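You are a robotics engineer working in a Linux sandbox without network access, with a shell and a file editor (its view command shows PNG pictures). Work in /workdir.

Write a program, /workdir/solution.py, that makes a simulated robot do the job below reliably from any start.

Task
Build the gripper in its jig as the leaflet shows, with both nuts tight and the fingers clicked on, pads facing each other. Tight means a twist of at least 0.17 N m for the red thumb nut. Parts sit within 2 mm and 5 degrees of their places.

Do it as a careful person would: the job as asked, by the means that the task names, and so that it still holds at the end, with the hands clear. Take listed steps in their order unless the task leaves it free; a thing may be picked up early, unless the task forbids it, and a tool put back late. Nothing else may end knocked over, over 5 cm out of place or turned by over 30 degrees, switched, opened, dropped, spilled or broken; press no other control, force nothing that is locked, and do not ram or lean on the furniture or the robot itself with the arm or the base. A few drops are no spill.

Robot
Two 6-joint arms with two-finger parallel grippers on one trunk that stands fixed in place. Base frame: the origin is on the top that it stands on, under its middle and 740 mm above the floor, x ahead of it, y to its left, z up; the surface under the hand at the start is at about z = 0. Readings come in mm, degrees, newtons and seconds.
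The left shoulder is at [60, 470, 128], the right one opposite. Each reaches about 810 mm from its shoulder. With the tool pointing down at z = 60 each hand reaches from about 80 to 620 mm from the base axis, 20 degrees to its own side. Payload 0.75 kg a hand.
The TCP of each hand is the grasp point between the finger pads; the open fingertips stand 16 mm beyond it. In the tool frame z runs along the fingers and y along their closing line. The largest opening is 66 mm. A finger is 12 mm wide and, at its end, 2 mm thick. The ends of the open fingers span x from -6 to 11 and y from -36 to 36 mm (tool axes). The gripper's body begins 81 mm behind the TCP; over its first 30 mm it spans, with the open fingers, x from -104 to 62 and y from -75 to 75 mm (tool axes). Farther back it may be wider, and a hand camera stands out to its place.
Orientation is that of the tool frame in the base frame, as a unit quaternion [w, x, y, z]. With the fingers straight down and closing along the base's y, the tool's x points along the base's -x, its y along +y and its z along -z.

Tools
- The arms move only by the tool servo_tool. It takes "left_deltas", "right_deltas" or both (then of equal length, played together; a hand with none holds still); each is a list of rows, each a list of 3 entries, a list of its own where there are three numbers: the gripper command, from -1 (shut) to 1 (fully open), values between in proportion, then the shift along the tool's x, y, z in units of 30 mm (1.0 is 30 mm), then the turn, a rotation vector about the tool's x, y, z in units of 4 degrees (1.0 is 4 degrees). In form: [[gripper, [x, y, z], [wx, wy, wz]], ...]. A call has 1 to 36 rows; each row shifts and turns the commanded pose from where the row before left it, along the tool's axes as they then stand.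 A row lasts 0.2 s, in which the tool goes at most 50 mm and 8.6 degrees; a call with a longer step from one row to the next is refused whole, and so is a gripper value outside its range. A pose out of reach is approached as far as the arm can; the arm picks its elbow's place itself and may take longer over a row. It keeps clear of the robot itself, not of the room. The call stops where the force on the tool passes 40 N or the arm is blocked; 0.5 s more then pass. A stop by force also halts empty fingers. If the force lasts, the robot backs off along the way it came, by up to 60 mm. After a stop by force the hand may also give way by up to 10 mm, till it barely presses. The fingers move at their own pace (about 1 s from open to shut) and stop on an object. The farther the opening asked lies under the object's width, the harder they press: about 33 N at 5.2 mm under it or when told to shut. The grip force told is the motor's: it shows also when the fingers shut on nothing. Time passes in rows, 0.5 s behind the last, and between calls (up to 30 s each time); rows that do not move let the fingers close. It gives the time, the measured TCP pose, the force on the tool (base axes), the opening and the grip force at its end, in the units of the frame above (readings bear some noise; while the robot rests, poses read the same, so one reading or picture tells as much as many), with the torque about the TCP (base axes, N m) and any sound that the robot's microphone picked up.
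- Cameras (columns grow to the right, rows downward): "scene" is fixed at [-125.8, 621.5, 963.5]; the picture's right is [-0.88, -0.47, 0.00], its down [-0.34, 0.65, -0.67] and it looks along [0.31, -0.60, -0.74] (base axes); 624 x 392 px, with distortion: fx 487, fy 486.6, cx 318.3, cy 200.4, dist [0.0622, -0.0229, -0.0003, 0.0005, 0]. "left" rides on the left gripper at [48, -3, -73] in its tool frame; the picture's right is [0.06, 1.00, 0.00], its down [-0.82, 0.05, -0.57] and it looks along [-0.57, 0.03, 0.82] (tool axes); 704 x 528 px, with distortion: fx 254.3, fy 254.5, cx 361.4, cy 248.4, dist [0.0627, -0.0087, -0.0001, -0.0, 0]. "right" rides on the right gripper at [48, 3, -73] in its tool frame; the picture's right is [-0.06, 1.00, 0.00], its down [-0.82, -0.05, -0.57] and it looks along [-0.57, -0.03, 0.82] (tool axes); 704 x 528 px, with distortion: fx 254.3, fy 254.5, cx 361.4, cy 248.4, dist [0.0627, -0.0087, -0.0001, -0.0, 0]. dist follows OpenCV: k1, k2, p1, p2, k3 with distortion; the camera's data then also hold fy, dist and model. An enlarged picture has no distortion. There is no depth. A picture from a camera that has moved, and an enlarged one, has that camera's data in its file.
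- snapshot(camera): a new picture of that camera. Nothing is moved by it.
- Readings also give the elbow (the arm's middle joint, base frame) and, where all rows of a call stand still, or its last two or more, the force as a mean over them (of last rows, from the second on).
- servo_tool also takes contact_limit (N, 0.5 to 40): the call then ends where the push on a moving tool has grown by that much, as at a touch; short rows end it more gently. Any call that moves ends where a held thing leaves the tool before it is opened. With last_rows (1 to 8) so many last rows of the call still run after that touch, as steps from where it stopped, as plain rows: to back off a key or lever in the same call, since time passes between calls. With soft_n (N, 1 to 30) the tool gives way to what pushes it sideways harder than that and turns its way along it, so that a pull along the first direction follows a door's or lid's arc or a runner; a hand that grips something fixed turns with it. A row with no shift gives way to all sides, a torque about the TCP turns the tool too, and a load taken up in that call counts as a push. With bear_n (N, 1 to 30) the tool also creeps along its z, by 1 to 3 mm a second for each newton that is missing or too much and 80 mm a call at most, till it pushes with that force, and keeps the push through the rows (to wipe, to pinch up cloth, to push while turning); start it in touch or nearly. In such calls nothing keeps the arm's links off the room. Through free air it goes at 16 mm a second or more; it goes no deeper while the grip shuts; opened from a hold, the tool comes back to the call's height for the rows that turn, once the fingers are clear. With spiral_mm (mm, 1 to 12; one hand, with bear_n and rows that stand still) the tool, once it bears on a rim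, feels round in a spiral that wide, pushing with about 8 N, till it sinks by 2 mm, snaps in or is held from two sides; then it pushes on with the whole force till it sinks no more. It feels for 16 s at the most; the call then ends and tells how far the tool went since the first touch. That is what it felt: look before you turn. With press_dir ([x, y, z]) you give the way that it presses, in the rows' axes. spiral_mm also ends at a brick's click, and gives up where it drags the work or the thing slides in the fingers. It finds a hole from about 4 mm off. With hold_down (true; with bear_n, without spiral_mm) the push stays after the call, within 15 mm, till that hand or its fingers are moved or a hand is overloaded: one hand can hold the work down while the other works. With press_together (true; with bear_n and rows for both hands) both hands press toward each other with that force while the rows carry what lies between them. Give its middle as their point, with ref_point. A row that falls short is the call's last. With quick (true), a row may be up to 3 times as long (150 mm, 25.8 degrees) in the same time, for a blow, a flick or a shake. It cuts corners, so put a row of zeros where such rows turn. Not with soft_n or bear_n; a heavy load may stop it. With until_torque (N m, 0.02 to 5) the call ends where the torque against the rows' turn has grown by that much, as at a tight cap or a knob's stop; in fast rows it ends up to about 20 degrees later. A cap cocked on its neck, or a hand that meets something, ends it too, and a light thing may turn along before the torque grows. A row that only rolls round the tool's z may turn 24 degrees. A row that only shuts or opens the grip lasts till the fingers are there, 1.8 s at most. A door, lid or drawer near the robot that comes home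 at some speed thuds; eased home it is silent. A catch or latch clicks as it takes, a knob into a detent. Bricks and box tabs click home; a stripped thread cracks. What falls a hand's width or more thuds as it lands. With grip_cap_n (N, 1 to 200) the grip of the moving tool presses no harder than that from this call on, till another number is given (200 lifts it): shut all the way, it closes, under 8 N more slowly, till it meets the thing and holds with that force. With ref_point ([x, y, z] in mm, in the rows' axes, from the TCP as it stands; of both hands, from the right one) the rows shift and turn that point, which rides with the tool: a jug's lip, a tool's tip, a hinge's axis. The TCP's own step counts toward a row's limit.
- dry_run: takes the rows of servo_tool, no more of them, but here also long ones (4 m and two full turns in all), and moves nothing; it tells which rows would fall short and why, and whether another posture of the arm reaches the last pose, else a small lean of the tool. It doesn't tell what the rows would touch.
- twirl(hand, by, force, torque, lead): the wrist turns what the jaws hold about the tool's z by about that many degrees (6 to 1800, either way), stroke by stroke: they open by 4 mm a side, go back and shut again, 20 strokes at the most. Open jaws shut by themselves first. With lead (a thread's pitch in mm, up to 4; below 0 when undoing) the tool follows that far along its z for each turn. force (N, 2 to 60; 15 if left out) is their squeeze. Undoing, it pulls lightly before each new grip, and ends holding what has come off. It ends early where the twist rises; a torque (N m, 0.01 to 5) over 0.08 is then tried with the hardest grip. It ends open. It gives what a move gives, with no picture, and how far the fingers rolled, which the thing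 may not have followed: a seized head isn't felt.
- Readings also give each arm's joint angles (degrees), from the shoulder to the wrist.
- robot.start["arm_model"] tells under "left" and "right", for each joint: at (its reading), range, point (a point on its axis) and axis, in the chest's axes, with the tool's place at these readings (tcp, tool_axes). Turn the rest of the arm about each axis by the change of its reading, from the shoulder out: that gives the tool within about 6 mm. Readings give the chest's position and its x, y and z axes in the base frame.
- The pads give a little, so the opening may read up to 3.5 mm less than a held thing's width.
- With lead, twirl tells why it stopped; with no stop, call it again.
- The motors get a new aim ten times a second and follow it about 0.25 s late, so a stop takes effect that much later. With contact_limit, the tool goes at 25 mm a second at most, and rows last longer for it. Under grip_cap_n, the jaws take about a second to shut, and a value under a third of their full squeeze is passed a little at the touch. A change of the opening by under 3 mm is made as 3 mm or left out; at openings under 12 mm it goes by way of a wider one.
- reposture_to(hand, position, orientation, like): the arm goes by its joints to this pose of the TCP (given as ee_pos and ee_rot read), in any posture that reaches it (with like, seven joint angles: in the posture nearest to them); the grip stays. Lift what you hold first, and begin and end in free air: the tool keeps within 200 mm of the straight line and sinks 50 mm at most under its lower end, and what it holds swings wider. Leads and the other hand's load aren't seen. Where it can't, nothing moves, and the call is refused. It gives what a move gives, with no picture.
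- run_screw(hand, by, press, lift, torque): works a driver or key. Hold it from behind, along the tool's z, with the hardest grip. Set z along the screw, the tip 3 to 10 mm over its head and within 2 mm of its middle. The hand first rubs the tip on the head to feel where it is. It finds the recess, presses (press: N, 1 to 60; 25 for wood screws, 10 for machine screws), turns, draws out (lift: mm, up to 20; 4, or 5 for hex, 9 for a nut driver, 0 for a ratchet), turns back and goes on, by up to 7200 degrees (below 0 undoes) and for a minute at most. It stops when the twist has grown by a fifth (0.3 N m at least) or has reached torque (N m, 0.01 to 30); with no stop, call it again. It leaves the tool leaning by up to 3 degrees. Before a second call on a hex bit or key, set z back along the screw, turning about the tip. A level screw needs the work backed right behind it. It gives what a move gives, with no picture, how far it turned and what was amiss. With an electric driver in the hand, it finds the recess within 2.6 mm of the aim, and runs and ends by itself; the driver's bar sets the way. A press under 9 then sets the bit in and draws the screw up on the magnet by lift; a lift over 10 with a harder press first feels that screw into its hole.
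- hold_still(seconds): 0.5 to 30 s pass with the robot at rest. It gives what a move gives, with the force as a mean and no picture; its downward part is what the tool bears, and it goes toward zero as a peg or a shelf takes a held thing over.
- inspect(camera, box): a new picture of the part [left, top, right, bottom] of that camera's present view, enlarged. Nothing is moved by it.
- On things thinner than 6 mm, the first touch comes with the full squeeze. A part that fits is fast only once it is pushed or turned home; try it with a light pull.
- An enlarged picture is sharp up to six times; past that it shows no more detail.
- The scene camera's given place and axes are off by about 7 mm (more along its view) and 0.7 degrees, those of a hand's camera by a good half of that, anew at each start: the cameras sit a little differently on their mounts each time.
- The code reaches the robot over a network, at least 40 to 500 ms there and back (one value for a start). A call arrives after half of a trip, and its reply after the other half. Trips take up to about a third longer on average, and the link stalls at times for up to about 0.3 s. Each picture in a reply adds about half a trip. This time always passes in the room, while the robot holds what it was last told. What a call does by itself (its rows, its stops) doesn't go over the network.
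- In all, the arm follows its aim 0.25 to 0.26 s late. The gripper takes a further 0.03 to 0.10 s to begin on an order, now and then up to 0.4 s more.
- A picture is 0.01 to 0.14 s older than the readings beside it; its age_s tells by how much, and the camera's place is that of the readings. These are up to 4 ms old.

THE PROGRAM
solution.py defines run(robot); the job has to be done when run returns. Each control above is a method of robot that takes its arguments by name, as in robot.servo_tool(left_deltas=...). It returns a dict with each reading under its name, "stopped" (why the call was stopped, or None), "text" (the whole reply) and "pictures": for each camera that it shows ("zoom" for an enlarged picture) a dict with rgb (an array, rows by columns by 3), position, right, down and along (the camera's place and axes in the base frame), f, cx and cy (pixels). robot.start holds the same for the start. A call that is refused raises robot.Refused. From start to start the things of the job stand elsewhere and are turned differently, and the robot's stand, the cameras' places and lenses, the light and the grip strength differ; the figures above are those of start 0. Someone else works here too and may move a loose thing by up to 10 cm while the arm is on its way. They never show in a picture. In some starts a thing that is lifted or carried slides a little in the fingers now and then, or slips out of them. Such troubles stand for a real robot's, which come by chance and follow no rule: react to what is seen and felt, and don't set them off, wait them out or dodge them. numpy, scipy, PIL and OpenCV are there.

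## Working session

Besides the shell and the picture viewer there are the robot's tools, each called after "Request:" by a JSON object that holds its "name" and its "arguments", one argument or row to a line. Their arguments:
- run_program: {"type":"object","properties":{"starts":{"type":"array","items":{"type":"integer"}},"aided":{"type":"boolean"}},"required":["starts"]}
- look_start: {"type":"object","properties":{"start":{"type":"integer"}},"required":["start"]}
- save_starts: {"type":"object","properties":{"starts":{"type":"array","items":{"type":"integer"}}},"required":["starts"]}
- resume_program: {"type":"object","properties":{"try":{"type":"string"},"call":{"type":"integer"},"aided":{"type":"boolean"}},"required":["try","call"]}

Start 0 reads:
time_s: 0.0
left_ee_pos: [396.8, 469.5, 266.3]
left_ee_rot: [-0.004, 0.0, 1.0, 0.002]
left_wrist_force: [-0.5, 0.1, 0.6]
left_torque: [-0.01, -0.01, 0.0]
left_finger_gap: 65.9
left_grasp_force: 0.1
left_joint angles: [0.1, -3.6, 0.0, 86.9, -0.2, 97.3, 0.1]
left_elbow: [101.0, 470.1, 430.9]
right_ee_pos: [372.8, -449.0, 271.4]
right_ee_rot: [-0.004, 0.0, 1.0, -0.002]
right_wrist_force: [-0.1, 0.4, -0.7]
right_torque: [-0.01, 0.01, 0.02]
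right_finger_gap: 65.9
right_grasp_force: 0.0
right_joint angles: [4.0, -7.8, 0.0, 90.6, -0.2, 97.8, 3.9]
right_elbow: [78.2, -469.1, 433.0]
chest position: [0.1, -0.2, 128.0]
chest axes: [[1.0, -0.0004, 0.0], [0.0004, 1.0, 0.0], [0.0, 0.0, 1.0]]
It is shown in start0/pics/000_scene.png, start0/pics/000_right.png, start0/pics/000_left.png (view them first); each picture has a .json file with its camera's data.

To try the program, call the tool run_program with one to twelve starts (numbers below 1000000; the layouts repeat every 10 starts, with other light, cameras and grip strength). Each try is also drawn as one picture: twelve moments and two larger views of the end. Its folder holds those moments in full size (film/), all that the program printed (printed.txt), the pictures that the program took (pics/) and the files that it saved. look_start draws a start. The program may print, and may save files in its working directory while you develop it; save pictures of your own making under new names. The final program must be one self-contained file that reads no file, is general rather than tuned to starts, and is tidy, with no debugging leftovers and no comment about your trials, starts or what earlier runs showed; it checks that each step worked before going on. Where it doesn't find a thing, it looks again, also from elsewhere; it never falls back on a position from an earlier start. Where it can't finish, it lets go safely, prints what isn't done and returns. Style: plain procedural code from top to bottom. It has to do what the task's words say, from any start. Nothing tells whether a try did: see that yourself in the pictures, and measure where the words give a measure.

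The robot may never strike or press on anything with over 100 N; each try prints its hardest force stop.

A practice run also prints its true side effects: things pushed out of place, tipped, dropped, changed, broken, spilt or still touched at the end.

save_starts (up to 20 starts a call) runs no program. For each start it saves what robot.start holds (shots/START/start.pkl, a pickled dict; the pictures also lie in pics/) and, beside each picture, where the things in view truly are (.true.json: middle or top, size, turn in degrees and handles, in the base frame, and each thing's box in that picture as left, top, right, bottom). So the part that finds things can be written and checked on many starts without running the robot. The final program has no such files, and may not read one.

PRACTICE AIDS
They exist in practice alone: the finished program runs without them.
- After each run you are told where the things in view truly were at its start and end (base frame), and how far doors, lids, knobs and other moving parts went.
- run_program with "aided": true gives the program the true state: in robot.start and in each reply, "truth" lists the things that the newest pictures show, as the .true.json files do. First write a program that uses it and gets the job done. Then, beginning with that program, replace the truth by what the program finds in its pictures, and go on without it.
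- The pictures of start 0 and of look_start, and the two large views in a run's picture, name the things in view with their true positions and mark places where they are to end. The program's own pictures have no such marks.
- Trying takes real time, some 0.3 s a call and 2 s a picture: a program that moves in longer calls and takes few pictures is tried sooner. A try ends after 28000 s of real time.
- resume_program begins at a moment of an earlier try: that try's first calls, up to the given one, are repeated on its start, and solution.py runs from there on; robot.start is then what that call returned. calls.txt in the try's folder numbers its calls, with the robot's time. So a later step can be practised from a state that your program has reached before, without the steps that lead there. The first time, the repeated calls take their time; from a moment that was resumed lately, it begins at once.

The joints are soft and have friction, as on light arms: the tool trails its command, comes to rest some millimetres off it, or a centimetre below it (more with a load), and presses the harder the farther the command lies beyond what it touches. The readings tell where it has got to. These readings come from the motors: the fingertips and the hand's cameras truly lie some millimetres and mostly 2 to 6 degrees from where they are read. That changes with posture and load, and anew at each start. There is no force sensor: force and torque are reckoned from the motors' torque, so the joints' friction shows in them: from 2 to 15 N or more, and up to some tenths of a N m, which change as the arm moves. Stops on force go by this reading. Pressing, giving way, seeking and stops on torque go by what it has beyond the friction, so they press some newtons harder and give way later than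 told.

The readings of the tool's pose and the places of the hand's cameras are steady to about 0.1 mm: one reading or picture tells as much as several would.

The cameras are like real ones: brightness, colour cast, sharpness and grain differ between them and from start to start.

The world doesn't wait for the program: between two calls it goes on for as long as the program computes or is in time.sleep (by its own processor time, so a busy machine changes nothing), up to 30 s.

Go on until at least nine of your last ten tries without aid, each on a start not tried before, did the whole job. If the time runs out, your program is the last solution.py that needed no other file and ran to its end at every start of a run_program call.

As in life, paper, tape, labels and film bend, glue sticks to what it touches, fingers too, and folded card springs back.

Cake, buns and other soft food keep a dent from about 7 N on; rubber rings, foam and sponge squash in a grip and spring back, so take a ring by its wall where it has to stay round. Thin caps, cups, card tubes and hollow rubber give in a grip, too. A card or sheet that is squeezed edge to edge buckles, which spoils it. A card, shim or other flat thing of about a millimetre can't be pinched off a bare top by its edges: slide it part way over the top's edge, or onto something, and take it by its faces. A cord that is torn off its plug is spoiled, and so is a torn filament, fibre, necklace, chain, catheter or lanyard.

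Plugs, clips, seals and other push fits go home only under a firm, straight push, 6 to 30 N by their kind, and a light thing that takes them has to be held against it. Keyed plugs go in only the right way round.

```bash
cd /workdir; ls -laR . | head -50; cat start0/pics/*.json; nproc; free -g; python3 -c "import cv2, scipy, numpy; print(cv2.__version__, scipy.__version__, numpy.__version__)"; python3 --version
```

```text
.:
total 16
drwxr-xr-x  4 agent agent 4096 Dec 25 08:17 .
drwxr-xr-x 22 root  root  4096 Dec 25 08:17 ..
drwxr-xr-x  2 agent agent 4096 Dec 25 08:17 pics
drwxr-xr-x  3 agent agent 4096 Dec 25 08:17 start0

./pics:
total 8
drwxr-xr-x 2 agent agent 4096 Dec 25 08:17 .
drwxr-xr-x 4 agent agent 4096 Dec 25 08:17 ..

./start0:
total 12
drwxr-xr-x 3 agent agent 4096 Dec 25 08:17 .
drwxr-xr-x 4 agent agent 4096 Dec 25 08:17 ..
drwxr-xr-x 2 agent agent 4096 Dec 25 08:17 pics

./start0/pics:
total 1120
drwxr-xr-x 2 agent agent   4096 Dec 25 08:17 .
drwxr-xr-x 3 agent agent   4096 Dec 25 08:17 ..
-rw-r--r-- 1 agent agent    270 Jan  1  1970 000_left.json
-rw-r--r-- 1 agent agent 377630 Jan  1  1970 000_left.png
-rw-r--r-- 1 agent agent    275 Jan  1  1970 000_right.json
-rw-r--r-- 1 agent agent 410360 Jan  1  1970 000_right.png
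-rw-r--r-- 1 agent agent    275 Jan  1  1970 000_scene.json
-rw-r--r-- 1 agent agent 330722 Jan  1  1970 000_scene.png
{"position": [349.5, 466.4, 340.1], "right": [-0.06, 0.9982, 0.0039], "down": [0.8217, 0.0471, 0.5679], "along": [0.5668, 0.0373, -0.8231], "f": 254.3, "cx": 361.4, "cy": 248.4, "fy": 254.5, "dist": [0.0627, -0.0087, -0.0001, -0.0, 0], "model": "radial", "age_s": 0.028}{"position": [325.0, -445.7, 344.1], "right": [0.0587, 0.9983, -0.0033], "down": [0.8213, -0.0464, 0.5686], "along": [0.5674, -0.0361, -0.8226], "f": 254.3, "cx": 361.4, "cy": 248.4, "fy": 254.5, "dist": [0.0627, -0.0087, -0.0001, -0.0, 0], "model": "radial", "age_s": 0.021}{"position": [-125.8, 621.5, 963.5], "right": [-0.8848, -0.4659, 0.0], "down": [-0.3444, 0.6542, -0.6734], "along": [0.3137, -0.5958, -0.7393], "f": 487.0, "cx": 318.3, "cy": 200.4, "fy": 486.6, "dist": [0.0622, -0.0229, -0.0003, 0.0005, 0], "model": "radial", "age_s": 0.03}2
               total        used        free      shared  buff/cache   available
Mem:               3           0           3           0           0           3
Swap:              0           0           0
4.12.0 1.16.1 2.3.5
Python 3.13.15
```

View /workdir/start0/pics/000_scene.png

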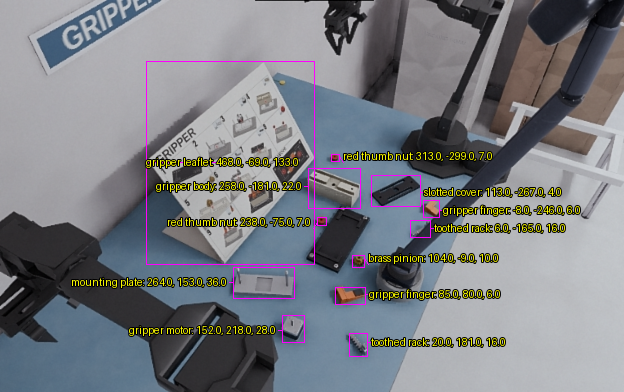

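View /workdir/start0/pics/000_right.png

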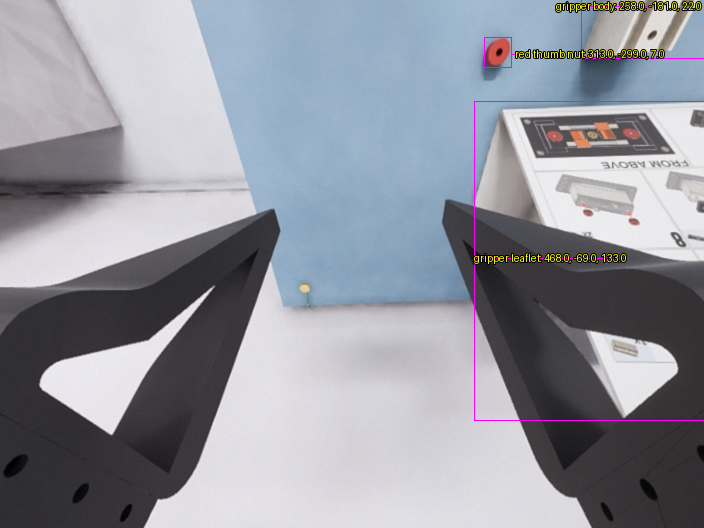

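View /workdir/start0/pics/000_left.png

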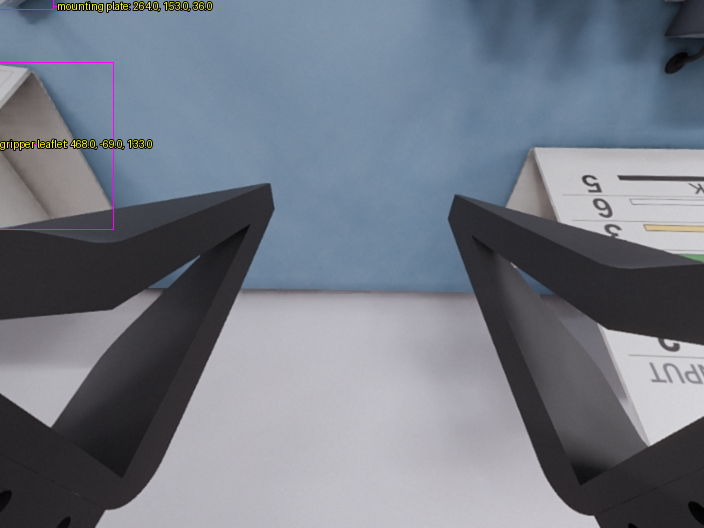

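Request:
{"name": "save_starts", "arguments": {
  "starts": [0,1,2,3,4,5,6,7,8,9]
}}

```text
shots/0: start.pkl, pics/000_scene.true.json, pics/000_right.true.json, pics/000_left.true.json
shots/1: start.pkl, pics/000_scene.true.json, pics/000_right.true.json, pics/000_left.true.json
shots/2: start.pkl, pics/000_scene.true.json, pics/000_right.true.json, pics/000_left.true.json
shots/3: start.pkl, pics/000_scene.true.json, pics/000_right.true.json, pics/000_left.true.json
shots/4: start.pkl, pics/000_scene.true.json, pics/000_right.true.json, pics/000_left.true.json
shots/5: start.pkl, pics/000_scene.true.json, pics/000_right.true.json, pics/000_left.true.json
shots/6: start.pkl, pics/000_scene.true.json, pics/000_right.true.json, pics/000_left.true.json
shots/7: start.pkl, pics/000_scene.true.json, pics/000_right.true.json, pics/000_left.true.json
shots/8: start.pkl, pics/000_scene.true.json, pics/000_right.true.json, pics/000_left.true.json
shots/9: start.pkl, pics/000_scene.true.json, pics/000_right.true.json, pics/000_left.true.json
```

Request:
{"name": "look_start", "arguments": {
  "start": 1
}}

```text
time_s: 0.0
left_ee_pos: [290.1, -2.5, 221.5]
left_ee_rot: [-0.004, 0.001, 1.0, 0.007]
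left_wrist_force: [0.2, -1.7, 1.0]
left_torque: [0.02, 0.0, -0.02]
left_finger_gap: 65.9
left_grasp_force: 0.0
left_joint angles: [64.0, 45.9, 0.0, 19.1, 0.0, 116.0, 63.9]
left_elbow: [173.0, 238.9, 293.9]
right_ee_pos: [355.2, -483.0, 259.9]
right_ee_rot: [-0.004, 0.002, 1.0, -0.002]
right_wrist_force: [0.0, 0.3, 0.4]
right_torque: [0.02, 0.03, 0.0]
right_finger_gap: 65.9
right_grasp_force: 0.0
right_joint angles: [-2.4, -11.6, 0.0, 96.7, -0.2, 95.3, -2.2]
right_elbow: [58.1, -470.0, 434.1]
chest position: [0.0, 0.1, 128.0]
chest axes: [[1.0, -0.0004, 0.0], [0.0004, 1.0, 0.0], [0.0, 0.0, 1.0]]
pictures: runs/002_start1/pics/000_scene.png, runs/002_start1/pics/000_right.png, runs/002_start1/pics/000_left.png
```

```bash
cd /workdir; find shots/0 runs -type f | head -30; cat shots/0/pics/000_scene.true.json; python3 -c "
import pickle
d=pickle.load(open('shots/0/start.pkl','rb'))
for k,v in d.items():
    if k=='pictures':
        for c,p in v.items(): print(c,{a:(b if a!='rgb' else b.shape) for a,b in p.items()})
    else: print(k,repr(v))
"
```

```text
shots/0/start.pkl
shots/0/pics/000_scene.png
shots/0/pics/000_left.json
shots/0/pics/000_left.png
shots/0/pics/000_scene.json
shots/0/pics/000_scene.true.json
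shots/0/pics/000_right.true.json
shots/0/pics/000_right.png
shots/0/pics/000_left.true.json
shots/0/pics/000_right.json
runs/002_start1/pics/000_scene.png
runs/002_start1/pics/000_left.json
runs/002_start1/pics/000_left.png
runs/002_start1/pics/000_scene.json
runs/002_start1/pics/000_right.png
runs/002_start1/pics/000_right.json
{"time_s": 0.0, "things": [{"name": "mounting plate", "centre": [264.0, 153.0, 36.0], "size": [130.0, 48.0, 72.0], "yaw": 24.0, "tilt": 0, "foot_top_z": [0.0, 72.0], "box": [233, 267, 294, 298]}, {"name": "gripper motor", "centre": [152.0, 218.0, 28.0], "size": [35.0, 35.0, 55.0], "yaw": 4.0, "tilt": 0, "foot_top_z": [0.0, 55.0], "box": [282, 315, 304, 342]}, {"name": "gripper body", "centre": [258.0, -181.0, 22.0], "size": [130.0, 48.0, 44.0], "yaw": 180.0, "tilt": 0, "foot_top_z": [0.0, 45.0], "box": [308, 168, 360, 208]}, {"name": "brass pinion", "centre": [104.0, -9.0, 10.0], "size": [27.0, 27.0, 20.0], "yaw": -82.0, "tilt": 0, "foot_top_z": [0.0, 20.0], "box": [352, 255, 364, 267]}, {"name": "slotted cover", "centre": [113.0, -267.0, 4.0], "size": [130.0, 48.0, 8.0], "yaw": -120.0, "tilt": 0, "foot_top_z": [0.0, 8.0], "box": [371, 175, 420, 206]}, {"name": "toothed rack", "centre": [20.0, 181.0, 16.0], "size": [53.0, 10.0, 32.0], "yaw": -27.0, "tilt": 0, "foot_top_z": [0.0, 32.0], "box": [349, 333, 367, 356]}, {"name": "toothed rack", "centre": [6.0, -165.0, 16.0], "size": [53.0, 10.0, 32.0], "yaw": 57.0, "tilt": 0, "foot_top_z": [0.0, 32.0], "box": [410, 220, 430, 237]}, {"name": "red thumb nut", "centre": [313.0, -299.0, 7.0], "size": [22.0, 22.0, 14.0], "yaw": -98.0, "tilt": 0, "foot_top_z": [0.0, 14.0], "box": [331, 154, 339, 161]}, {"name": "gripper finger", "centre": [-8.0, -246.0, 6.0], "size": [19.0, 33.0, 58.0], "yaw": 170.0, "tilt":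 103, "foot_top_z": [-10.0, 22.0], "box": [423, 200, 439, 217]}, {"name": "red thumb nut", "centre": [238.0, -75.0, 7.0], "size": [22.0, 22.0, 14.0], "yaw": -178.0, "tilt": 0, "foot_top_z": [0.0, 14.0], "box": [317, 217, 326, 225]}, {"name": "gripper finger", "centre": [85.0, 80.0, 6.0], "size": [19.0, 33.0, 58.0], "yaw": -131.0, "tilt": 103, "foot_top_z": [-10.0, 22.0], "box": [335, 287, 365, 304]}, {"name": "gripper leaflet", "centre": [468.0, -69.0, 133.0], "size": [420.0, 193.0, 265.0], "yaw": -92.0, "tilt": 0, "foot_top_z": [0.0, 265.0], "box": [146, 61, 314, 264]}]}stopped None
text 'time_s: 0.0\nleft_ee_pos: [396.8, 469.5, 266.3]\nleft_ee_rot: [-0.004, 0.0, 1.0, 0.002]\nleft_wrist_force: [-0.5, 0.1, 0.6]\nleft_torque: [-0.01, -0.01, 0.0]\nleft_finger_gap: 65.9\nleft_grasp_force: 0.1\nleft_joint angles: [0.1, -3.6, 0.0, 86.9, -0.2, 97.3, 0.1]\nleft_elbow: [101.0, 470.1, 430.9]\nright_ee_pos: [372.8, -449.0, 271.4]\nright_ee_rot: [-0.004, 0.0, 1.0, -0.002]\nright_wrist_force: [-0.1, 0.4, -0.7]\nright_torque: [-0.01, 0.01, 0.02]\nright_finger_gap: 65.9\nright_grasp_force: 0.0\nright_joint angles: [4.0, -7.8, 0.0, 90.6, -0.2, 97.8, 3.9]\nright_elbow: [78.2, -469.1, 433.0]\nchest position: [0.1, -0.2, 128.0]\nchest axes: [[1.0, -0.0004, 0.0], [0.0004, 1.0, 0.0], [0.0, 0.0, 1.0]]'
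time_s 0.0
left_ee_pos [396.8, 469.5, 266.3]
left_ee_rot [-0.004, 0.0, 1.0, 0.002]
left_wrist_force [-0.5, 0.1, 0.6]
left_torque [-0.01, -0.01, 0.0]
left_finger_gap 65.9
left_grasp_force 0.1
left_joint angles [0.1, -3.6, 0.0, 86.9, -0.2, 97.3, 0.1]
left_elbow [101.0, 470.1, 430.9]
right_ee_pos [372.8, -449.0, 271.4]
right_ee_rot [-0.004, 0.0, 1.0, -0.002]
right_wrist_force [-0.1, 0.4, -0.7]
right_torque [-0.01, 0.01, 0.02]
right_finger_gap 65.9
right_grasp_force 0.0
right_joint angles [4.0, -7.8, 0.0, 90.6, -0.2, 97.8, 3.9]
right_elbow [78.2, -469.1, 433.0]
chest position [0.1, -0.2, 128.0]
chest axes [[1.0, -0.0004, 0.0], [0.0004, 1.0, 0.0], [0.0, 0.0, 1.0]]
scene {'position': array([-125.8,  621.5,  963.5]), 'right': array([-0.8848, -0.4659,  0.    ]), 'down': array([-0.3444,  0.6542, -0.6734]), 'along': array([ 0.3137, -0.5958, -0.7393]), 'f': 487.0, 'cx': 318.3, 'cy': 200.4, 'fy': 486.6, 'dist': array([ 0.0622, -0.0229, -0.0003,  0.0005,  0.    ]), 'model': 'radial', 'age_s': 0.03, 'rgb': (392, 624, 3)}
right {'position': array([ 325. , -445.7,  344.1]), 'right': array([ 0.0587,  0.9983, -0.0033]), 'down': array([ 0.8213, -0.0464,  0.5686]), 'along': array([ 0.5674, -0.0361, -0.8226]), 'f': 254.3, 'cx': 361.4, 'cy': 248.4, 'fy': 254.5, 'dist': array([ 0.0627, -0.0087, -0.0001, -0.    ,  0.    ]), 'model': 'radial', 'age_s': 0.021, 'rgb': (528, 704, 3)}
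left {'position': array([349.5, 466.4, 340.1]), 'right': array([-0.06  ,  0.9982,  0.0039]), 'down': array([0.8217, 0.0471, 0.5679]), 'along': array([ 0.5668,  0.0373, -0.8231]), 'f': 254.3, 'cx': 361.4, 'cy': 248.4, 'fy': 254.5, 'dist': array([ 0.0627, -0.0087, -0.0001, -0.    ,  0.    ]), 'model': 'radial', 'age_s': 0.028, 'rgb': (528, 704, 3)}
arm_model {'left': {'at': [0.14, -3.63, 0.0, 86.94, -0.15, 97.28, 0.1], 'range': [[-175.0, 175.0], [-104.0, 70.0], [0.0, 0.0], [2.0, 178.0], [-175.0, 175.0], [-105.0, 126.0], [-175.0, 175.0]], 'point': [[60.0, 470.0, -48.0], [60.0, 470.0, 0.0], [60.0, 470.0, 0.0], [100.4, 469.9, 303.2], [299.1, 469.4, 326.5], [398.4, 469.2, 338.2], [397.3, 469.4, 233.4]], 'axis': [[0.0, 0.0, -1.0], [0.0025, 1.0, 0.0], [0.0, 0.0, 0.0], [0.0025, 1.0, 0.0], [-0.9932, 0.0025, -0.1165], [0.0022, 1.0, 0.0027], [0.0103, -0.0027, 0.9999]], 'slides': [False, False, False, False, False, False, False], 'tcp': [396.4, 469.7, 138.4], 'tool_axes': [[-1.0, -0.0003, 0.0095], [-0.0003, 1.0, 0.0027], [-0.0095, 0.0027, -1.0]]}, 'right': {'at': [3.96, -7.85, 0.0, 90.6, -0.16, 97.82, 3.85], 'range': [[-175.0, 175.0], [-104.0, 70.0], [0.0, 0.0], [2.0, 178.0], [-175.0, 175.0], [-105.0, 126.0], [-175.0, 175.0]], 'point': [[60.0, -470.0, -48.0], [60.0, -470.0, 0.0], [60.0, -470.0, 0.0], [78.0, -468.8, 305.4], [275.9, -455.1, 330.6], [374.9, -448.2, 343.2], [373.9, -448.6, 238.5]], 'axis': [[0.0, 0.0, 1.0], [-0.069, 0.9976, 0.0], [0.0, 0.0, 0.0], [-0.069, 0.9976, 0.0], [0.9896, 0.0685, 0.1262], [-0.0687, 0.9976, -0.0028], [-0.0097, -0.0035, -0.9999]], 'slides': [False, False, False, False, False, False, False], 'tcp': [373.0, -448.9, 143.5], 'tool_axes': [[-1.0, -0.0006, 0.0089], [-0.0007, 1.0, -0.0035], [-0.0089, -0.0035, -1.0]]}}
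```

View /workdir/runs/002_start1/pics/000_scene.png

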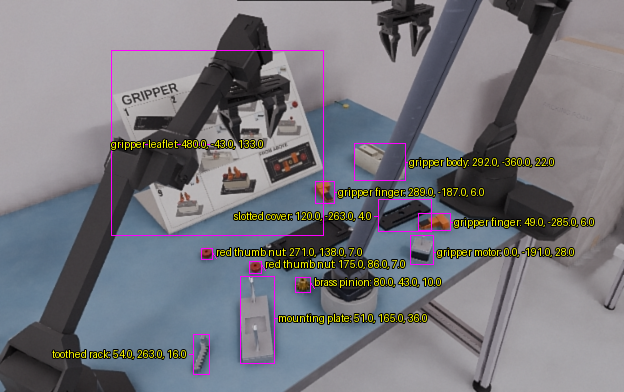

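View /workdir/runs/002_start1/pics/000_left.png

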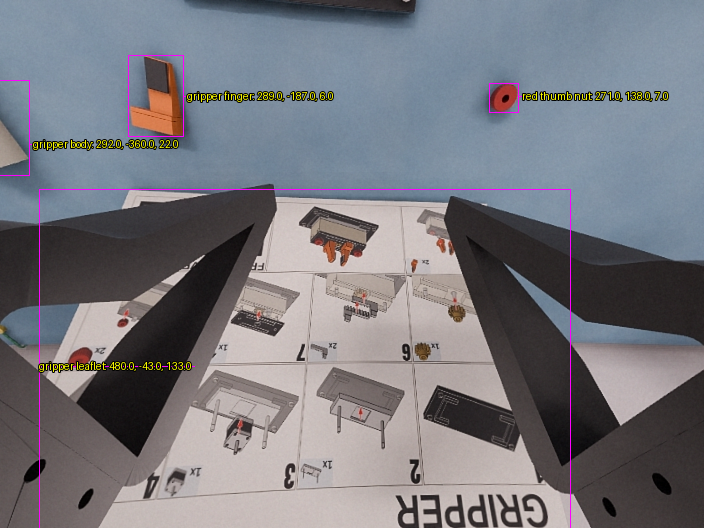

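```bash
cd /workdir; mkdir -p dev v; cat > dev/sheet.py <<'E'
import pickle, cv2, numpy as np, json
ims=[]
for s in range(10):
    d=pickle.load(open(f'shots/{s}/start.pkl','rb'))
    im=d['pictures']['scene']['rgb'][:,:,::-1].copy()
    cv2.putText(im,str(s),(10,30),0,1,(0,0,255),2)
    ims.append(im)
    print(s,d['left_ee_pos'],d['right_ee_pos'],d['pictures']['scene']['position'],d['pictures']['scene']['along'],d['pictures']['scene']['f'],d['pictures']['left']['f'],d['pictures']['left']['dist'])
    seen={}
    for c in ['scene','left','right']:
        for t in json.load(open(f'shots/{s}/pics/000_{c}.true.json'))['things']:
            seen[(t['name'],tuple(t['centre']))]=t
    for k,t in sorted(seen.items()): print('   ',t['name'],t['centre'],t['size'],t['yaw'],t['tilt'],t['foot_top_z'],{a:b for a,b in t.items() if a not in('name','centre','size','yaw','tilt','foot_top_z','box')})
cv2.imwrite('v/a.png',np.vstack([np.hstack(ims[i:i+2]) for i in (0,2,4)]))
cv2.imwrite('v/b.png',np.vstack([np.hstack(ims[i:i+2]) for i in (6,8)]))
E
python3 dev/sheet.py
```

```text
0 [396.8, 469.5, 266.3] [372.8, -449.0, 271.4] [-125.8  621.5  963.5] [ 0.3137 -0.5958 -0.7393] 487.0 254.3 [ 0.0627 -0.0087 -0.0001 -0.      0.    ]
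    brass pinion [104.0, -9.0, 10.0] [27.0, 27.0, 20.0] -82.0 0 [0.0, 20.0] {}
    gripper body [258.0, -181.0, 22.0] [130.0, 48.0, 44.0] 180.0 0 [0.0, 45.0] {}
    gripper finger [-8.0, -246.0, 6.0] [19.0, 33.0, 58.0] 170.0 103 [-10.0, 22.0] {}
    gripper finger [85.0, 80.0, 6.0] [19.0, 33.0, 58.0] -131.0 103 [-10.0, 22.0] {}
    gripper leaflet [468.0, -69.0, 133.0] [420.0, 193.0, 265.0] -92.0 0 [0.0, 265.0] {}
    gripper motor [152.0, 218.0, 28.0] [35.0, 35.0, 55.0] 4.0 0 [0.0, 55.0] {}
    mounting plate [264.0, 153.0, 36.0] [130.0, 48.0, 72.0] 24.0 0 [0.0, 72.0] {}
    red thumb nut [238.0, -75.0, 7.0] [22.0, 22.0, 14.0] -178.0 0 [0.0, 14.0] {}
    red thumb nut [313.0, -299.0, 7.0] [22.0, 22.0, 14.0] -98.0 0 [0.0, 14.0] {}
    slotted cover [113.0, -267.0, 4.0] [130.0, 48.0, 8.0] -120.0 0 [0.0, 8.0] {}
    toothed rack [6.0, -165.0, 16.0] [53.0, 10.0, 32.0] 57.0 0 [0.0, 32.0] {}
    toothed rack [20.0, 181.0, 16.0] [53.0, 10.0, 32.0] -27.0 0 [0.0, 32.0] {}
1 [290.1, -2.5, 221.5] [355.2, -483.0, 259.9] [-472.5  442.5  662.2] [ 0.6357 -0.514  -0.576 ] 502.4 254.3 [ 0.0627 -0.0087 -0.0001 -0.      0.    ]
    brass pinion [80.0, 43.0, 10.0] [27.0, 27.0, 20.0] 143.0 0 [0.0, 20.0] {}
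    gripper body [292.0, -360.0, 22.0] [130.0, 48.0, 44.0] -180.0 0 [0.0, 45.0] {}
    gripper finger [49.0, -285.0, 6.0] [19.0, 33.0, 58.0] 68.0 103 [-10.0, 22.0] {}
    gripper finger [289.0, -187.0, 6.0] [19.0, 33.0, 58.0] 169.0 103 [-10.0, 22.0] {}
    gripper leaflet [480.0, -43.0, 133.0] [420.0, 193.0, 265.0] -90.0 0 [0.0, 265.0] {}
    gripper motor [0.0, -191.0, 28.0] [35.0, 35.0, 55.0] -61.0 0 [0.0, 55.0] {}
    mounting plate [51.0, 165.0, 36.0] [130.0, 48.0, 72.0] 151.0 0 [0.0, 72.0] {}
    red thumb nut [175.0, 86.0, 7.0] [22.0, 22.0, 14.0] 144.0 0 [0.0, 14.0] {}
    red thumb nut [271.0, 138.0, 7.0] [22.0, 22.0, 14.0] -46.0 0 [0.0, 14.0] {}
    slotted cover [120.0, -263.0, 4.0] [130.0, 48.0, 8.0] 85.0 0 [0.0, 8.0] {}
    toothed rack [54.0, 263.0, 16.0] [53.0, 10.0, 32.0] 134.0 0 [0.0, 32.0] {}
2 [355.0, 222.2, 246.4] [348.4, -64.6, 221.6] [1243.5 -745.9 1134.9] [-0.665   0.4505 -0.5956] 529.4 254.3 [ 0.0627 -0.0087 -0.0001 -0.      0.    ]
    brass pinion [145.0, -221.0, 10.0] [27.0, 27.0, 20.0] 128.0 0 [0.0, 20.0] {}
    gripper body [-3.0, 291.0, 22.0] [130.0, 48.0, 44.0] -70.0 0 [0.0, 45.0] {}
    gripper finger [127.0, 112.0, 6.0] [19.0, 33.0, 58.0] -150.0 103 [-10.0, 22.0] {}
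    gripper finger [265.0, -33.0, 6.0] [19.0, 33.0, 58.0] 124.0 103 [-10.0, 22.0] {}
    gripper motor [177.0, -364.0, 28.0] [35.0, 35.0, 55.0] -107.0 0 [0.0, 55.0] {}
    mounting plate [223.0, -124.0, 36.0] [130.0, 48.0, 72.0] 6.0 0 [0.0, 72.0] {}
    red thumb nut [218.0, 142.0, 7.0] [22.0, 22.0, 14.0] 30.0 0 [0.0, 14.0] {}
    slotted cover [200.0, 308.0, 4.0] [130.0, 48.0, 8.0] -57.0 0 [0.0, 8.0] {}
    toothed rack [154.0, -36.0, 16.0] [53.0, 10.0, 32.0] -64.0 0 [0.0, 32.0] {}
    toothed rack [182.0, -287.0, 16.0] [53.0, 10.0, 32.0] -15.0 0 [0.0, 32.0] {}
3 [367.7, 403.1, 276.8] [289.1, -21.1, 221.2] [660.6 440.8 865.9] [-0.4346 -0.5204 -0.7351] 418.7 254.3 [ 0.0627 -0.0087 -0.0001 -0.      0.    ]
    brass pinion [54.0, -172.0, 10.0] [27.0, 27.0, 20.0] -108.0 0 [0.0, 20.0] {}
    gripper body [14.0, 162.0, 22.0] [130.0, 48.0, 44.0] 12.0 0 [0.0, 45.0] {}
    gripper finger [98.0, 239.0, 6.0] [19.0, 33.0, 58.0] 15.0 103 [-10.0, 22.0] {}
    gripper finger [143.0, 91.0, 6.0] [19.0, 33.0, 58.0] -69.0 103 [-10.0, 22.0] {}
    gripper motor [226.0, -17.0, 28.0] [35.0, 35.0, 55.0] -74.0 0 [0.0, 55.0] {}
    mounting plate [27.0, -285.0, 36.0] [130.0, 48.0, 72.0] -129.0 0 [0.0, 72.0] {}
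    red thumb nut [-109.0, 207.0, 7.0] [22.0, 22.0, 14.0] -12.0 0 [0.0, 14.0] {}
    red thumb nut [227.0, -190.0, 7.0] [22.0, 22.0, 14.0] 176.0 0 [0.0, 14.0] {}
    slotted cover [183.0, 335.0, 4.0] [130.0, 48.0, 8.0] -8.0 0 [0.0, 8.0] {}
    toothed rack [239.0, 189.0, 16.0] [53.0, 10.0, 32.0] -6.0 0 [0.0, 32.0] {}
    toothed rack [253.0, -265.0, 16.0] [53.0, 10.0, 32.0] 75.0 0 [0.0, 32.0] {}
4 [289.8, 17.4, 222.1] [294.3, -345.6, 264.9] [-317.6  526.8  625.2] [ 0.5063 -0.6068 -0.6128] 442.8 254.3 [ 0.0627 -0.0087 -0.0001 -0.      0.    ]
    brass pinion [86.0, -30.0, 10.0] [27.0, 27.0, 20.0] 110.0 0 [0.0, 20.0] {}
    gripper body [202.0, -215.0, 22.0] [130.0, 48.0, 44.0] -101.0 0 [0.0, 45.0] {}
    gripper finger [65.0, -289.0, 6.0] [19.0, 33.0, 58.0] 36.0 103 [-10.0, 22.0] {}
    gripper finger [287.0, -49.0, 6.0] [19.0, 33.0, 58.0] -110.0 103 [-10.0, 22.0] {}
    gripper leaflet [473.0, -150.0, 133.0] [420.0, 193.0, 265.0] -94.0 0 [0.0, 265.0] {}
    gripper motor [-7.0, 255.0, 28.0] [35.0, 35.0, 55.0] -170.0 0 [0.0, 55.0] {}
    mounting plate [211.0, 126.0, 36.0] [130.0, 48.0, 72.0] -112.0 0 [0.0, 72.0] {}
    red thumb nut [104.0, 230.0, 7.0] [22.0, 22.0, 14.0] -47.0 0 [0.0, 14.0] {}
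    red thumb nut [121.0, -204.0, 7.0] [22.0, 22.0, 14.0] -27.0 0 [0.0, 14.0] {}
    slotted cover [189.0, -409.0, 4.0] [130.0, 48.0, 8.0] -91.0 0 [0.0, 8.0] {}
    toothed rack [57.0, 79.0, 16.0] [53.0, 10.0, 32.0] 178.0 0 [0.0, 32.0] {}
    toothed rack [181.0, 275.0, 16.0] [53.0, 10.0, 32.0] 174.0 0 [0.0, 32.0] {}
5 [286.9, 208.3, 310.1] [347.3, -67.6, 222.3] [ 341.6 -108.6 1039.9] [-0.1017  0.1123 -0.9885] 463.3 254.3 [ 0.0627 -0.0087 -0.0001 -0.      0.    ]
    brass pinion [266.0, -214.0, 10.0] [27.0, 27.0, 20.0] -84.0 0 [0.0, 20.0] {}
    gripper body [160.0, 97.0, 22.0] [130.0, 48.0, 44.0] -77.0 0 [0.0, 45.0] {}
    gripper finger [241.0, -3.0, 6.0] [19.0, 33.0, 58.0] -109.0 103 [-10.0, 22.0] {}
    gripper finger [261.0, 275.0, 6.0] [19.0, 33.0, 58.0] -164.0 103 [-10.0, 22.0] {}
    gripper motor [172.0, -80.0, 28.0] [35.0, 35.0, 55.0] 7.0 0 [0.0, 55.0] {}
    mounting plate [20.0, -154.0, 36.0] [130.0, 48.0, 72.0] 26.0 0 [0.0, 72.0] {}
    red thumb nut [145.0, -136.0, 7.0] [22.0, 22.0, 14.0] -176.0 0 [0.0, 14.0] {}
    red thumb nut [265.0, 162.0, 7.0] [22.0, 22.0, 14.0] -179.0 0 [0.0, 14.0] {}
    slotted cover [11.0, 205.0, 4.0] [130.0, 48.0, 8.0] -123.0 0 [0.0, 8.0] {}
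    toothed rack [170.0, -217.0, 16.0] [53.0, 10.0, 32.0] -153.0 0 [0.0, 32.0] {}
    toothed rack [218.0, -146.0, 16.0] [53.0, 10.0, 32.0] 156.0 0 [0.0, 32.0] {}
6 [310.8, 336.7, 341.6] [395.9, -470.3, 204.8] [ 417.5 -517.5  940.8] [-0.2593  0.5005 -0.826 ] 444.4 254.3 [ 0.0627 -0.0087 -0.0001 -0.      0.    ]
    brass pinion [208.0, -23.0, 10.0] [27.0, 27.0, 20.0] -134.0 0 [0.0, 20.0] {}
    gripper body [75.0, 225.0, 22.0] [130.0, 48.0, 44.0] 128.0 0 [0.0, 45.0] {}
    gripper finger [187.0, 53.0, 6.0] [19.0, 33.0, 58.0] 133.0 103 [-10.0, 22.0] {}
    gripper finger [233.0, 130.0, 6.0] [19.0, 33.0, 58.0] -97.0 103 [-10.0, 22.0] {}
    gripper motor [236.0, -282.0, 28.0] [35.0, 35.0, 55.0] -22.0 0 [0.0, 55.0] {}
    mounting plate [118.0, -219.0, 36.0] [130.0, 48.0, 72.0] 87.0 0 [0.0, 72.0] {}
    red thumb nut [205.0, -135.0, 7.0] [22.0, 22.0, 14.0] -141.0 0 [0.0, 14.0] {}
    red thumb nut [219.0, 242.0, 7.0] [22.0, 22.0, 14.0] 66.0 0 [0.0, 14.0] {}
    slotted cover [213.0, 347.0, 4.0] [130.0, 48.0, 8.0] -51.0 0 [0.0, 8.0] {}
    toothed rack [163.0, -348.0, 16.0] [53.0, 10.0, 32.0] -86.0 0 [0.0, 32.0] {}
    toothed rack [272.0, -88.0, 16.0] [53.0, 10.0, 32.0] 107.0 0 [0.0, 32.0] {}
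7 [355.4, 369.9, 277.6] [290.1, 1.1, 221.6] [ 656.  1027.3 1328.6] [-0.3079 -0.6083 -0.7315] 529.4 254.3 [ 0.0627 -0.0087 -0.0001 -0.      0.    ]
    brass pinion [273.0, -102.0, 10.0] [27.0, 27.0, 20.0] 156.0 0 [0.0, 20.0] {}
    gripper body [8.0, 296.0, 22.0] [130.0, 48.0, 44.0] 123.0 0 [0.0, 45.0] {}
    gripper finger [23.0, 193.0, 6.0] [19.0, 33.0, 58.0] 179.0 103 [-10.0, 22.0] {}
    gripper finger [253.0, 13.0, 6.0] [19.0, 33.0, 58.0] -33.0 103 [-10.0, 22.0] {}
    gripper motor [205.0, -328.0, 28.0] [35.0, 35.0, 55.0] -102.0 0 [0.0, 55.0] {}
    mounting plate [119.0, -169.0, 36.0] [130.0, 48.0, 72.0] -37.0 0 [0.0, 72.0] {}
    red thumb nut [289.0, -262.0, 7.0] [22.0, 22.0, 14.0] -37.0 0 [0.0, 14.0] {}
    slotted cover [206.0, 296.0, 4.0] [130.0, 48.0, 8.0] 16.0 0 [0.0, 8.0] {}
    toothed rack [-5.0, -88.0, 16.0] [53.0, 10.0, 32.0] 141.0 0 [0.0, 32.0] {}
    toothed rack [74.0, -292.0, 16.0] [53.0, 10.0, 32.0] -73.0 0 [0.0, 32.0] {}
8 [293.7, 298.2, 328.8] [289.7, -9.4, 221.5] [ 761.4 -729.6 1484.2] [-0.3675  0.4453 -0.8165] 529.4 254.3 [ 0.0627 -0.0087 -0.0001 -0.      0.    ]
    brass pinion [150.0, -44.0, 10.0] [27.0, 27.0, 20.0] -8.0 0 [0.0, 20.0] {}
    gripper body [17.0, 253.0, 22.0] [130.0, 48.0, 44.0] 75.0 0 [0.0, 45.0] {}
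    gripper finger [254.0, -94.0, 6.0] [19.0, 33.0, 58.0] -31.0 103 [-10.0, 22.0] {}
    gripper finger [281.0, 11.0, 6.0] [19.0, 33.0, 58.0] -99.0 103 [-10.0, 22.0] {}
    gripper motor [297.0, 107.0, 28.0] [35.0, 35.0, 55.0] 161.0 0 [0.0, 55.0] {}
    mounting plate [192.0, 129.0, 36.0] [130.0, 48.0, 72.0] -76.0 0 [0.0, 72.0] {}
    red thumb nut [127.0, -112.0, 7.0] [22.0, 22.0, 14.0] -70.0 0 [0.0, 14.0] {}
    red thumb nut [272.0, 342.0, 7.0] [22.0, 22.0, 14.0] -41.0 0 [0.0, 14.0] {}
    slotted cover [197.0, 286.0, 4.0] [130.0, 48.0, 8.0] -76.0 0 [0.0, 8.0] {}
    toothed rack [250.0, -260.0, 16.0] [53.0, 10.0, 32.0] -46.0 0 [0.0, 32.0] {}
    toothed rack [264.0, -165.0, 16.0] [53.0, 10.0, 32.0] 91.0 0 [0.0, 32.0] {}
9 [324.5, 142.9, 274.4] [396.4, -469.9, 270.0] [-278.   384.8  866.6] [ 0.5239 -0.4143 -0.7442] 453.3 254.3 [ 0.0627 -0.0087 -0.0001 -0.      0.    ]
    brass pinion [174.0, -178.0, 10.0] [27.0, 27.0, 20.0] -119.0 0 [0.0, 20.0] {}
    gripper body [203.0, -349.0, 22.0] [130.0, 48.0, 44.0] -105.0 0 [0.0, 45.0] {}
    gripper finger [99.0, 139.0, 6.0] [19.0, 33.0, 58.0] 52.0 103 [-10.0, 22.0] {}
    gripper finger [313.0, -101.0, 6.0] [19.0, 33.0, 58.0] -173.0 103 [-10.0, 22.0] {}
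    gripper leaflet [491.0, -69.0, 133.0] [420.0, 193.0, 265.0] -82.0 0 [0.0, 265.0] {}
    gripper motor [100.0, 253.0, 28.0] [35.0, 35.0, 55.0] 11.0 0 [0.0, 55.0] {}
    mounting plate [328.0, 261.0, 36.0] [130.0, 48.0, 72.0] -168.0 0 [0.0, 72.0] {}
    red thumb nut [86.0, -330.0, 7.0] [22.0, 22.0, 14.0] 113.0 0 [0.0, 14.0] {}
    red thumb nut [246.0, -208.0, 7.0] [22.0, 22.0, 14.0] -73.0 0 [0.0, 14.0] {}
    slotted cover [69.0, -173.0, 4.0] [130.0, 48.0, 8.0] 30.0 0 [0.0, 8.0] {}
    toothed rack [92.0, 9.0, 16.0] [53.0, 10.0, 32.0] 19.0 0 [0.0, 32.0] {}
    toothed rack [267.0, 173.0, 16.0] [53.0, 10.0, 32.0] -93.0 0 [0.0, 32.0] {}
```

View /workdir/v/a.png

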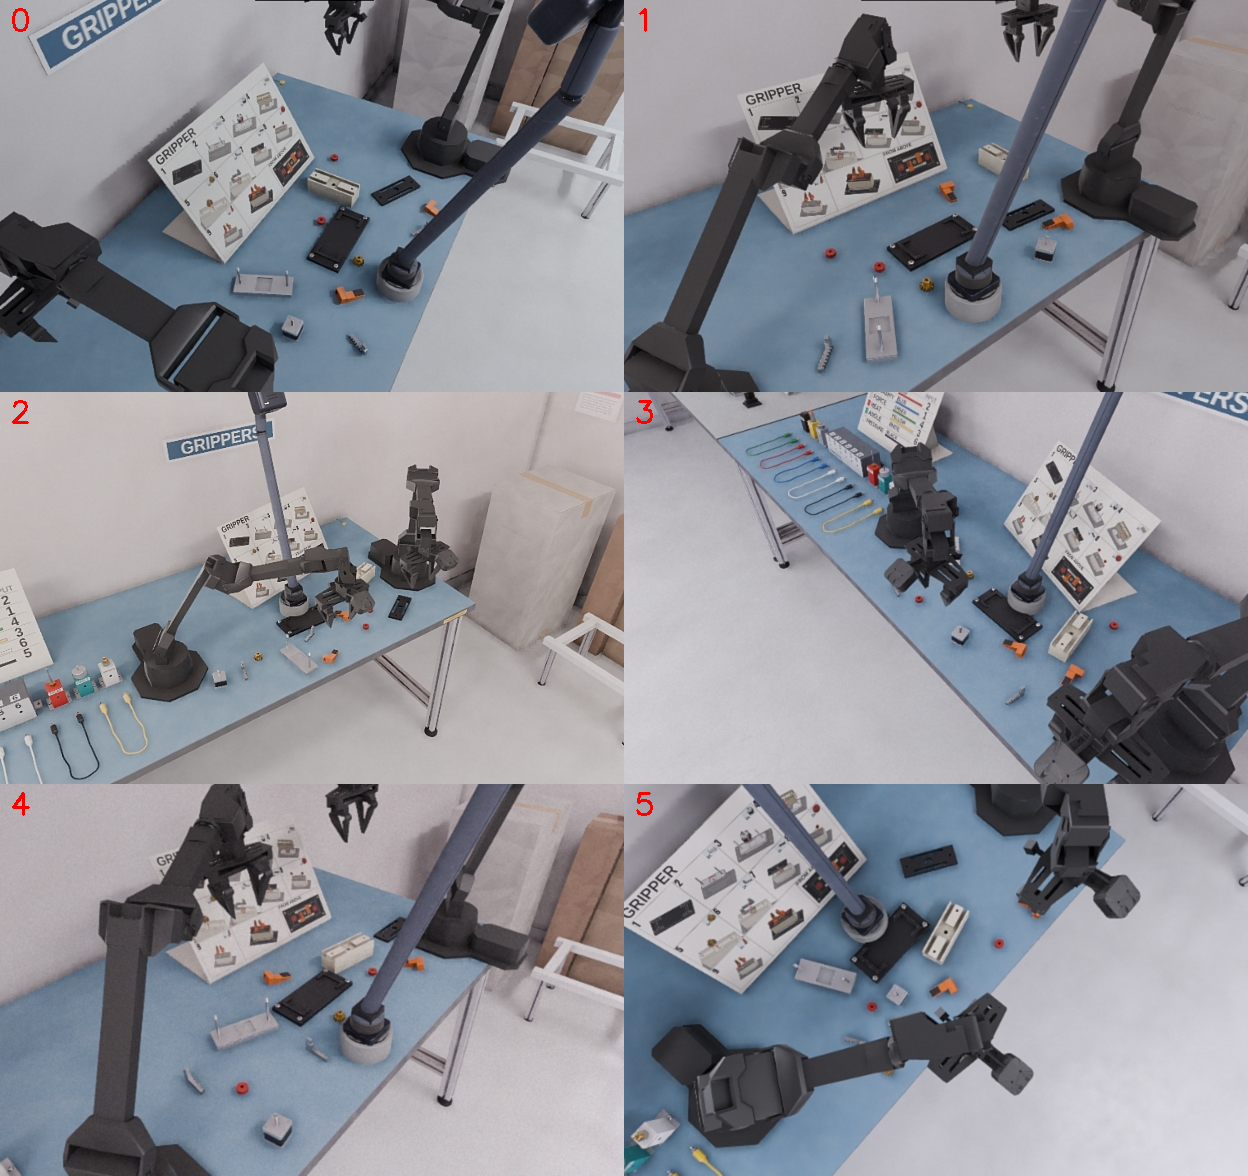

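View /workdir/v/b.png

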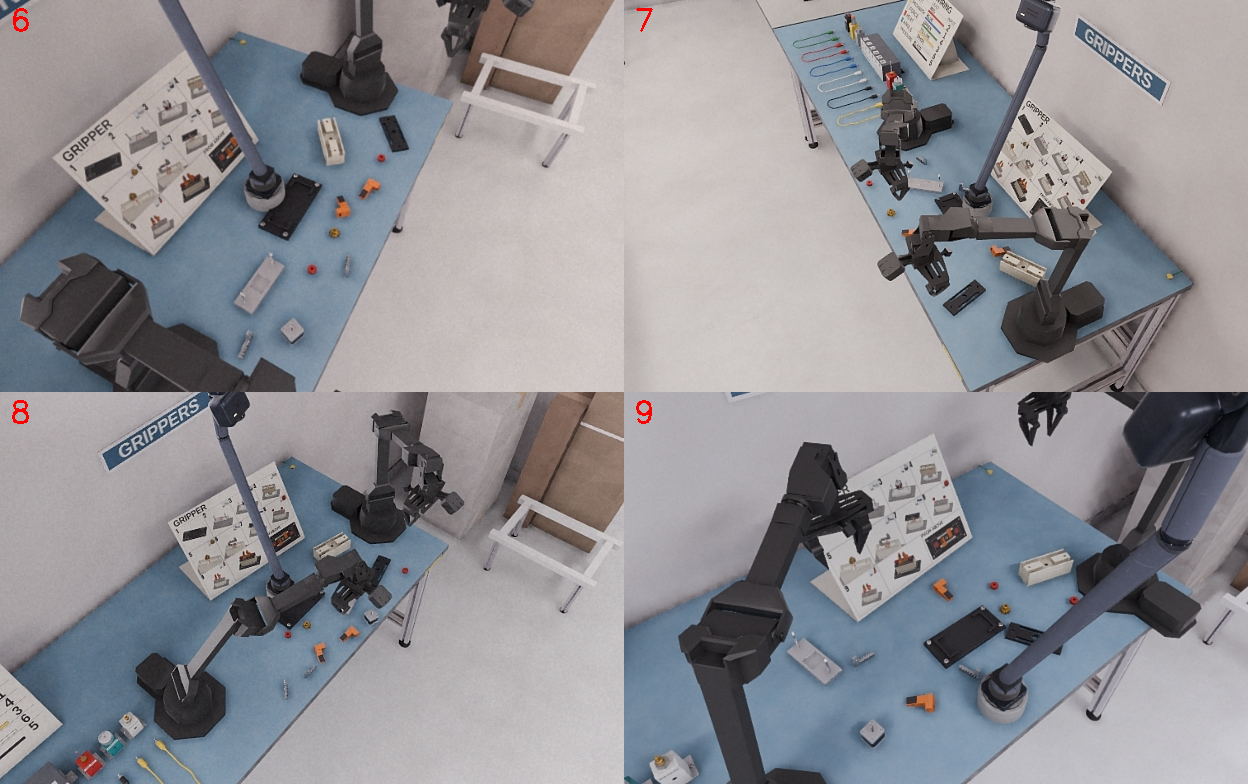

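```bash
cd /workdir; cat > solution.py <<'E'
import os, numpy as np
def run(robot):
    print(os.getcwd(), os.listdir('.'))
    print([a for a in dir(robot) if not a.startswith('_')])
    print(robot.start.get('truth'))
    for box in ([146,56,240,160],[220,56,320,160],[146,150,246,265],[220,130,320,240],[290,190,390,275],[225,255,310,310],[300,160,370,215],[365,165,445,240],[270,275,380,365]):
        r=robot.inspect(camera='scene',box=box)
        p=r['pictures']['zoom']
        print({k:(v if k!='rgb' else v.shape) for k,v in p.items()})
    print(r['text'])
    print(r.keys())
E
```

```text
(no output)
```

Request:
{"name": "run_program", "arguments": {
  "starts": [0],
  "aided": true
}}

```text
start 0: the program ran to its end; ended at 1 s after 9 calls; force stops 0; side effects: none; picture: runs/003_start0/film.png
truly, at the start (base frame, mm): mounting plate middle [264.0, 153.0, 36.0], turned 24.0 degrees; gripper motor middle [152.0, 218.0, 28.0], turned 4.0 degrees; gripper body middle [258.0, -181.0, 22.0], turned 180.0 degrees; brass pinion middle [104.0, -9.0, 10.0], turned -82.0 degrees; slotted cover middle [113.0, -267.0, 4.0], turned -120.0 degrees; toothed rack middle [20.0, 181.0, 16.0], turned -27.0 degrees; toothed rack middle [6.0, -165.0, 16.0], turned 57.0 degrees; red thumb nut middle [313.0, -299.0, 7.0], turned -98.0 degrees; gripper finger middle [-8.0, -246.0, 6.0], turned 170.0 degrees; red thumb nut middle [238.0, -75.0, 7.0], turned -178.0 degrees; gripper finger middle [85.0, 80.0, 6.0], turned -131.0 degrees; gripper leaflet middle [468.0, -69.0, 133.0], turned -92.0 degrees
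truly, at the end (base frame, mm): mounting plate middle [264.0, 153.0, 36.0], turned 24.0 degrees; gripper motor middle [152.0, 218.0, 28.0], turned 4.0 degrees; gripper body middle [258.0, -181.0, 22.0], turned 180.0 degrees; brass pinion middle [104.0, -9.0, 10.0], turned -82.0 degrees; slotted cover middle [113.0, -267.0, 4.0], turned -120.0 degrees; toothed rack middle [20.0, 181.0, 16.0], turned -27.0 degrees; toothed rack middle [6.0, -165.0, 16.0], turned 57.0 degrees; red thumb nut middle [313.0, -299.0, 7.0], turned -98.0 degrees; gripper finger middle [-8.0, -246.0, 6.0], turned 170.0 degrees; red thumb nut middle [238.0, -75.0, 7.0], turned -178.0 degrees; gripper finger middle [85.0, 80.0, 6.0], turned -131.0 degrees; gripper leaflet middle [468.0, -69.0, 133.0], turned -92.0 degrees
ilt': 0, 'foot_top_z': [0.0, 265.0]}]
{'position': array([-125.8,  621.5,  963.5]), 'right': array([-0.8848, -0.4659,  0.    ]), 'down': array([-0.3444,  0.6542, -0.6734]), 'along': array([ 0.3137, -0.5958, -0.7393]), 'f': 1828.9, 'cx': 779.3, 'cy': 538.8, 'age_s': 0.036, 'rgb': (388, 624, 3)}
{'position': array([-125.8,  621.5,  963.5]), 'right': array([-0.8848, -0.4659,  0.    ]), 'down': array([-0.3444,  0.6542, -0.6734]), 'along': array([ 0.3137, -0.5958, -0.7393]), 'f': 1828.9, 'cx': 492.8, 'cy': 539.8, 'age_s': 0.043, 'rgb': (388, 624, 3)}
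{'position': array([-125.8,  621.5,  963.5]), 'right': array([-0.8848, -0.4659,  0.    ]), 'down': array([-0.3444,  0.6542, -0.6734]), 'along': array([ 0.3137, -0.5958, -0.7393]), 'f': 1647.6, 'cx': 723.4, 'cy': 170.1, 'age_s': 0.026, 'rgb': (388, 624, 3)}
{'position': array([-125.8,  621.5,  963.5]), 'right': array([-0.8848, -0.4659,  0.    ]), 'down': array([-0.3444,  0.6542, -0.6734]), 'along': array([ 0.3137, -0.5958, -0.7393]), 'f': 1720.6, 'cx': 482.1, 'cy': 248.4, 'age_s': 0.042, 'rgb': (388, 624, 3)}
{'position': array([-125.8,  621.5,  963.5]), 'right': array([-0.8848, -0.4659,  0.    ]), 'down': array([-0.3444,  0.6542, -0.6734]), 'along': array([ 0.3137, -0.5958, -0.7393]), 'f': 2226.1, 'cx': 213.0, 'cy': 47.5, 'age_s': 0.039, 'rgb': (388, 624, 3)}
{'position': array([-125.8,  621.5,  963.5]), 'right': array([-0.8848, -0.4659,  0.    ]), 'down': array([-0.3444,  0.6542, -0.6734]), 'along': array([ 0.3137, -0.5958, -0.7393]), 'f': 3446.4, 'cx': 670.4, 'cy': -385.6, 'age_s': 0.046, 'rgb': (388, 624, 3)}
{'position': array([-125.8,  621.5,  963.5]), 'right': array([-0.8848, -0.4659,  0.    ]), 'down': array([-0.3444,  0.6542, -0.6734]), 'along': array([ 0.3137, -0.5958, -0.7393]), 'f': 3436.2, 'cx': 194.3, 'cy': 285.1, 'age_s': 0.019, 'rgb': (388, 624, 3)}
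{'position': array([-125.8,  621.5,  963.5]), 'right': array([-0.8848, -0.4659,  0.    ]), 'down': array([-0.3444,  0.6542, -0.6734]), 'along': array([ 0.3137, -0.5958, -0.7393]), 'f': 2523.1, 'cx': -135.7, 'cy': 183.1, 'age_s': 0.025, 'rgb': (388, 624, 3)}
{'position': array([-125.8,  621.5,  963.5]), 'right': array([-0.8848, -0.4659,  0.    ]), 'down': array([-0.3444,  0.6542, -0.6734]), 'along': array([ 0.3137, -0.5958, -0.7393]), 'f': 2120.6, 'cx': 282.8, 'cy': -324.4, 'age_s': 0.032, 'rgb': (388, 624, 3)}
4.35 times; it has an f, cx and cy of its own
dict_keys(['stopped', 'text', '4.35 times; it has an f, cx and cy of its own', 'truth', 'pictures'])
```

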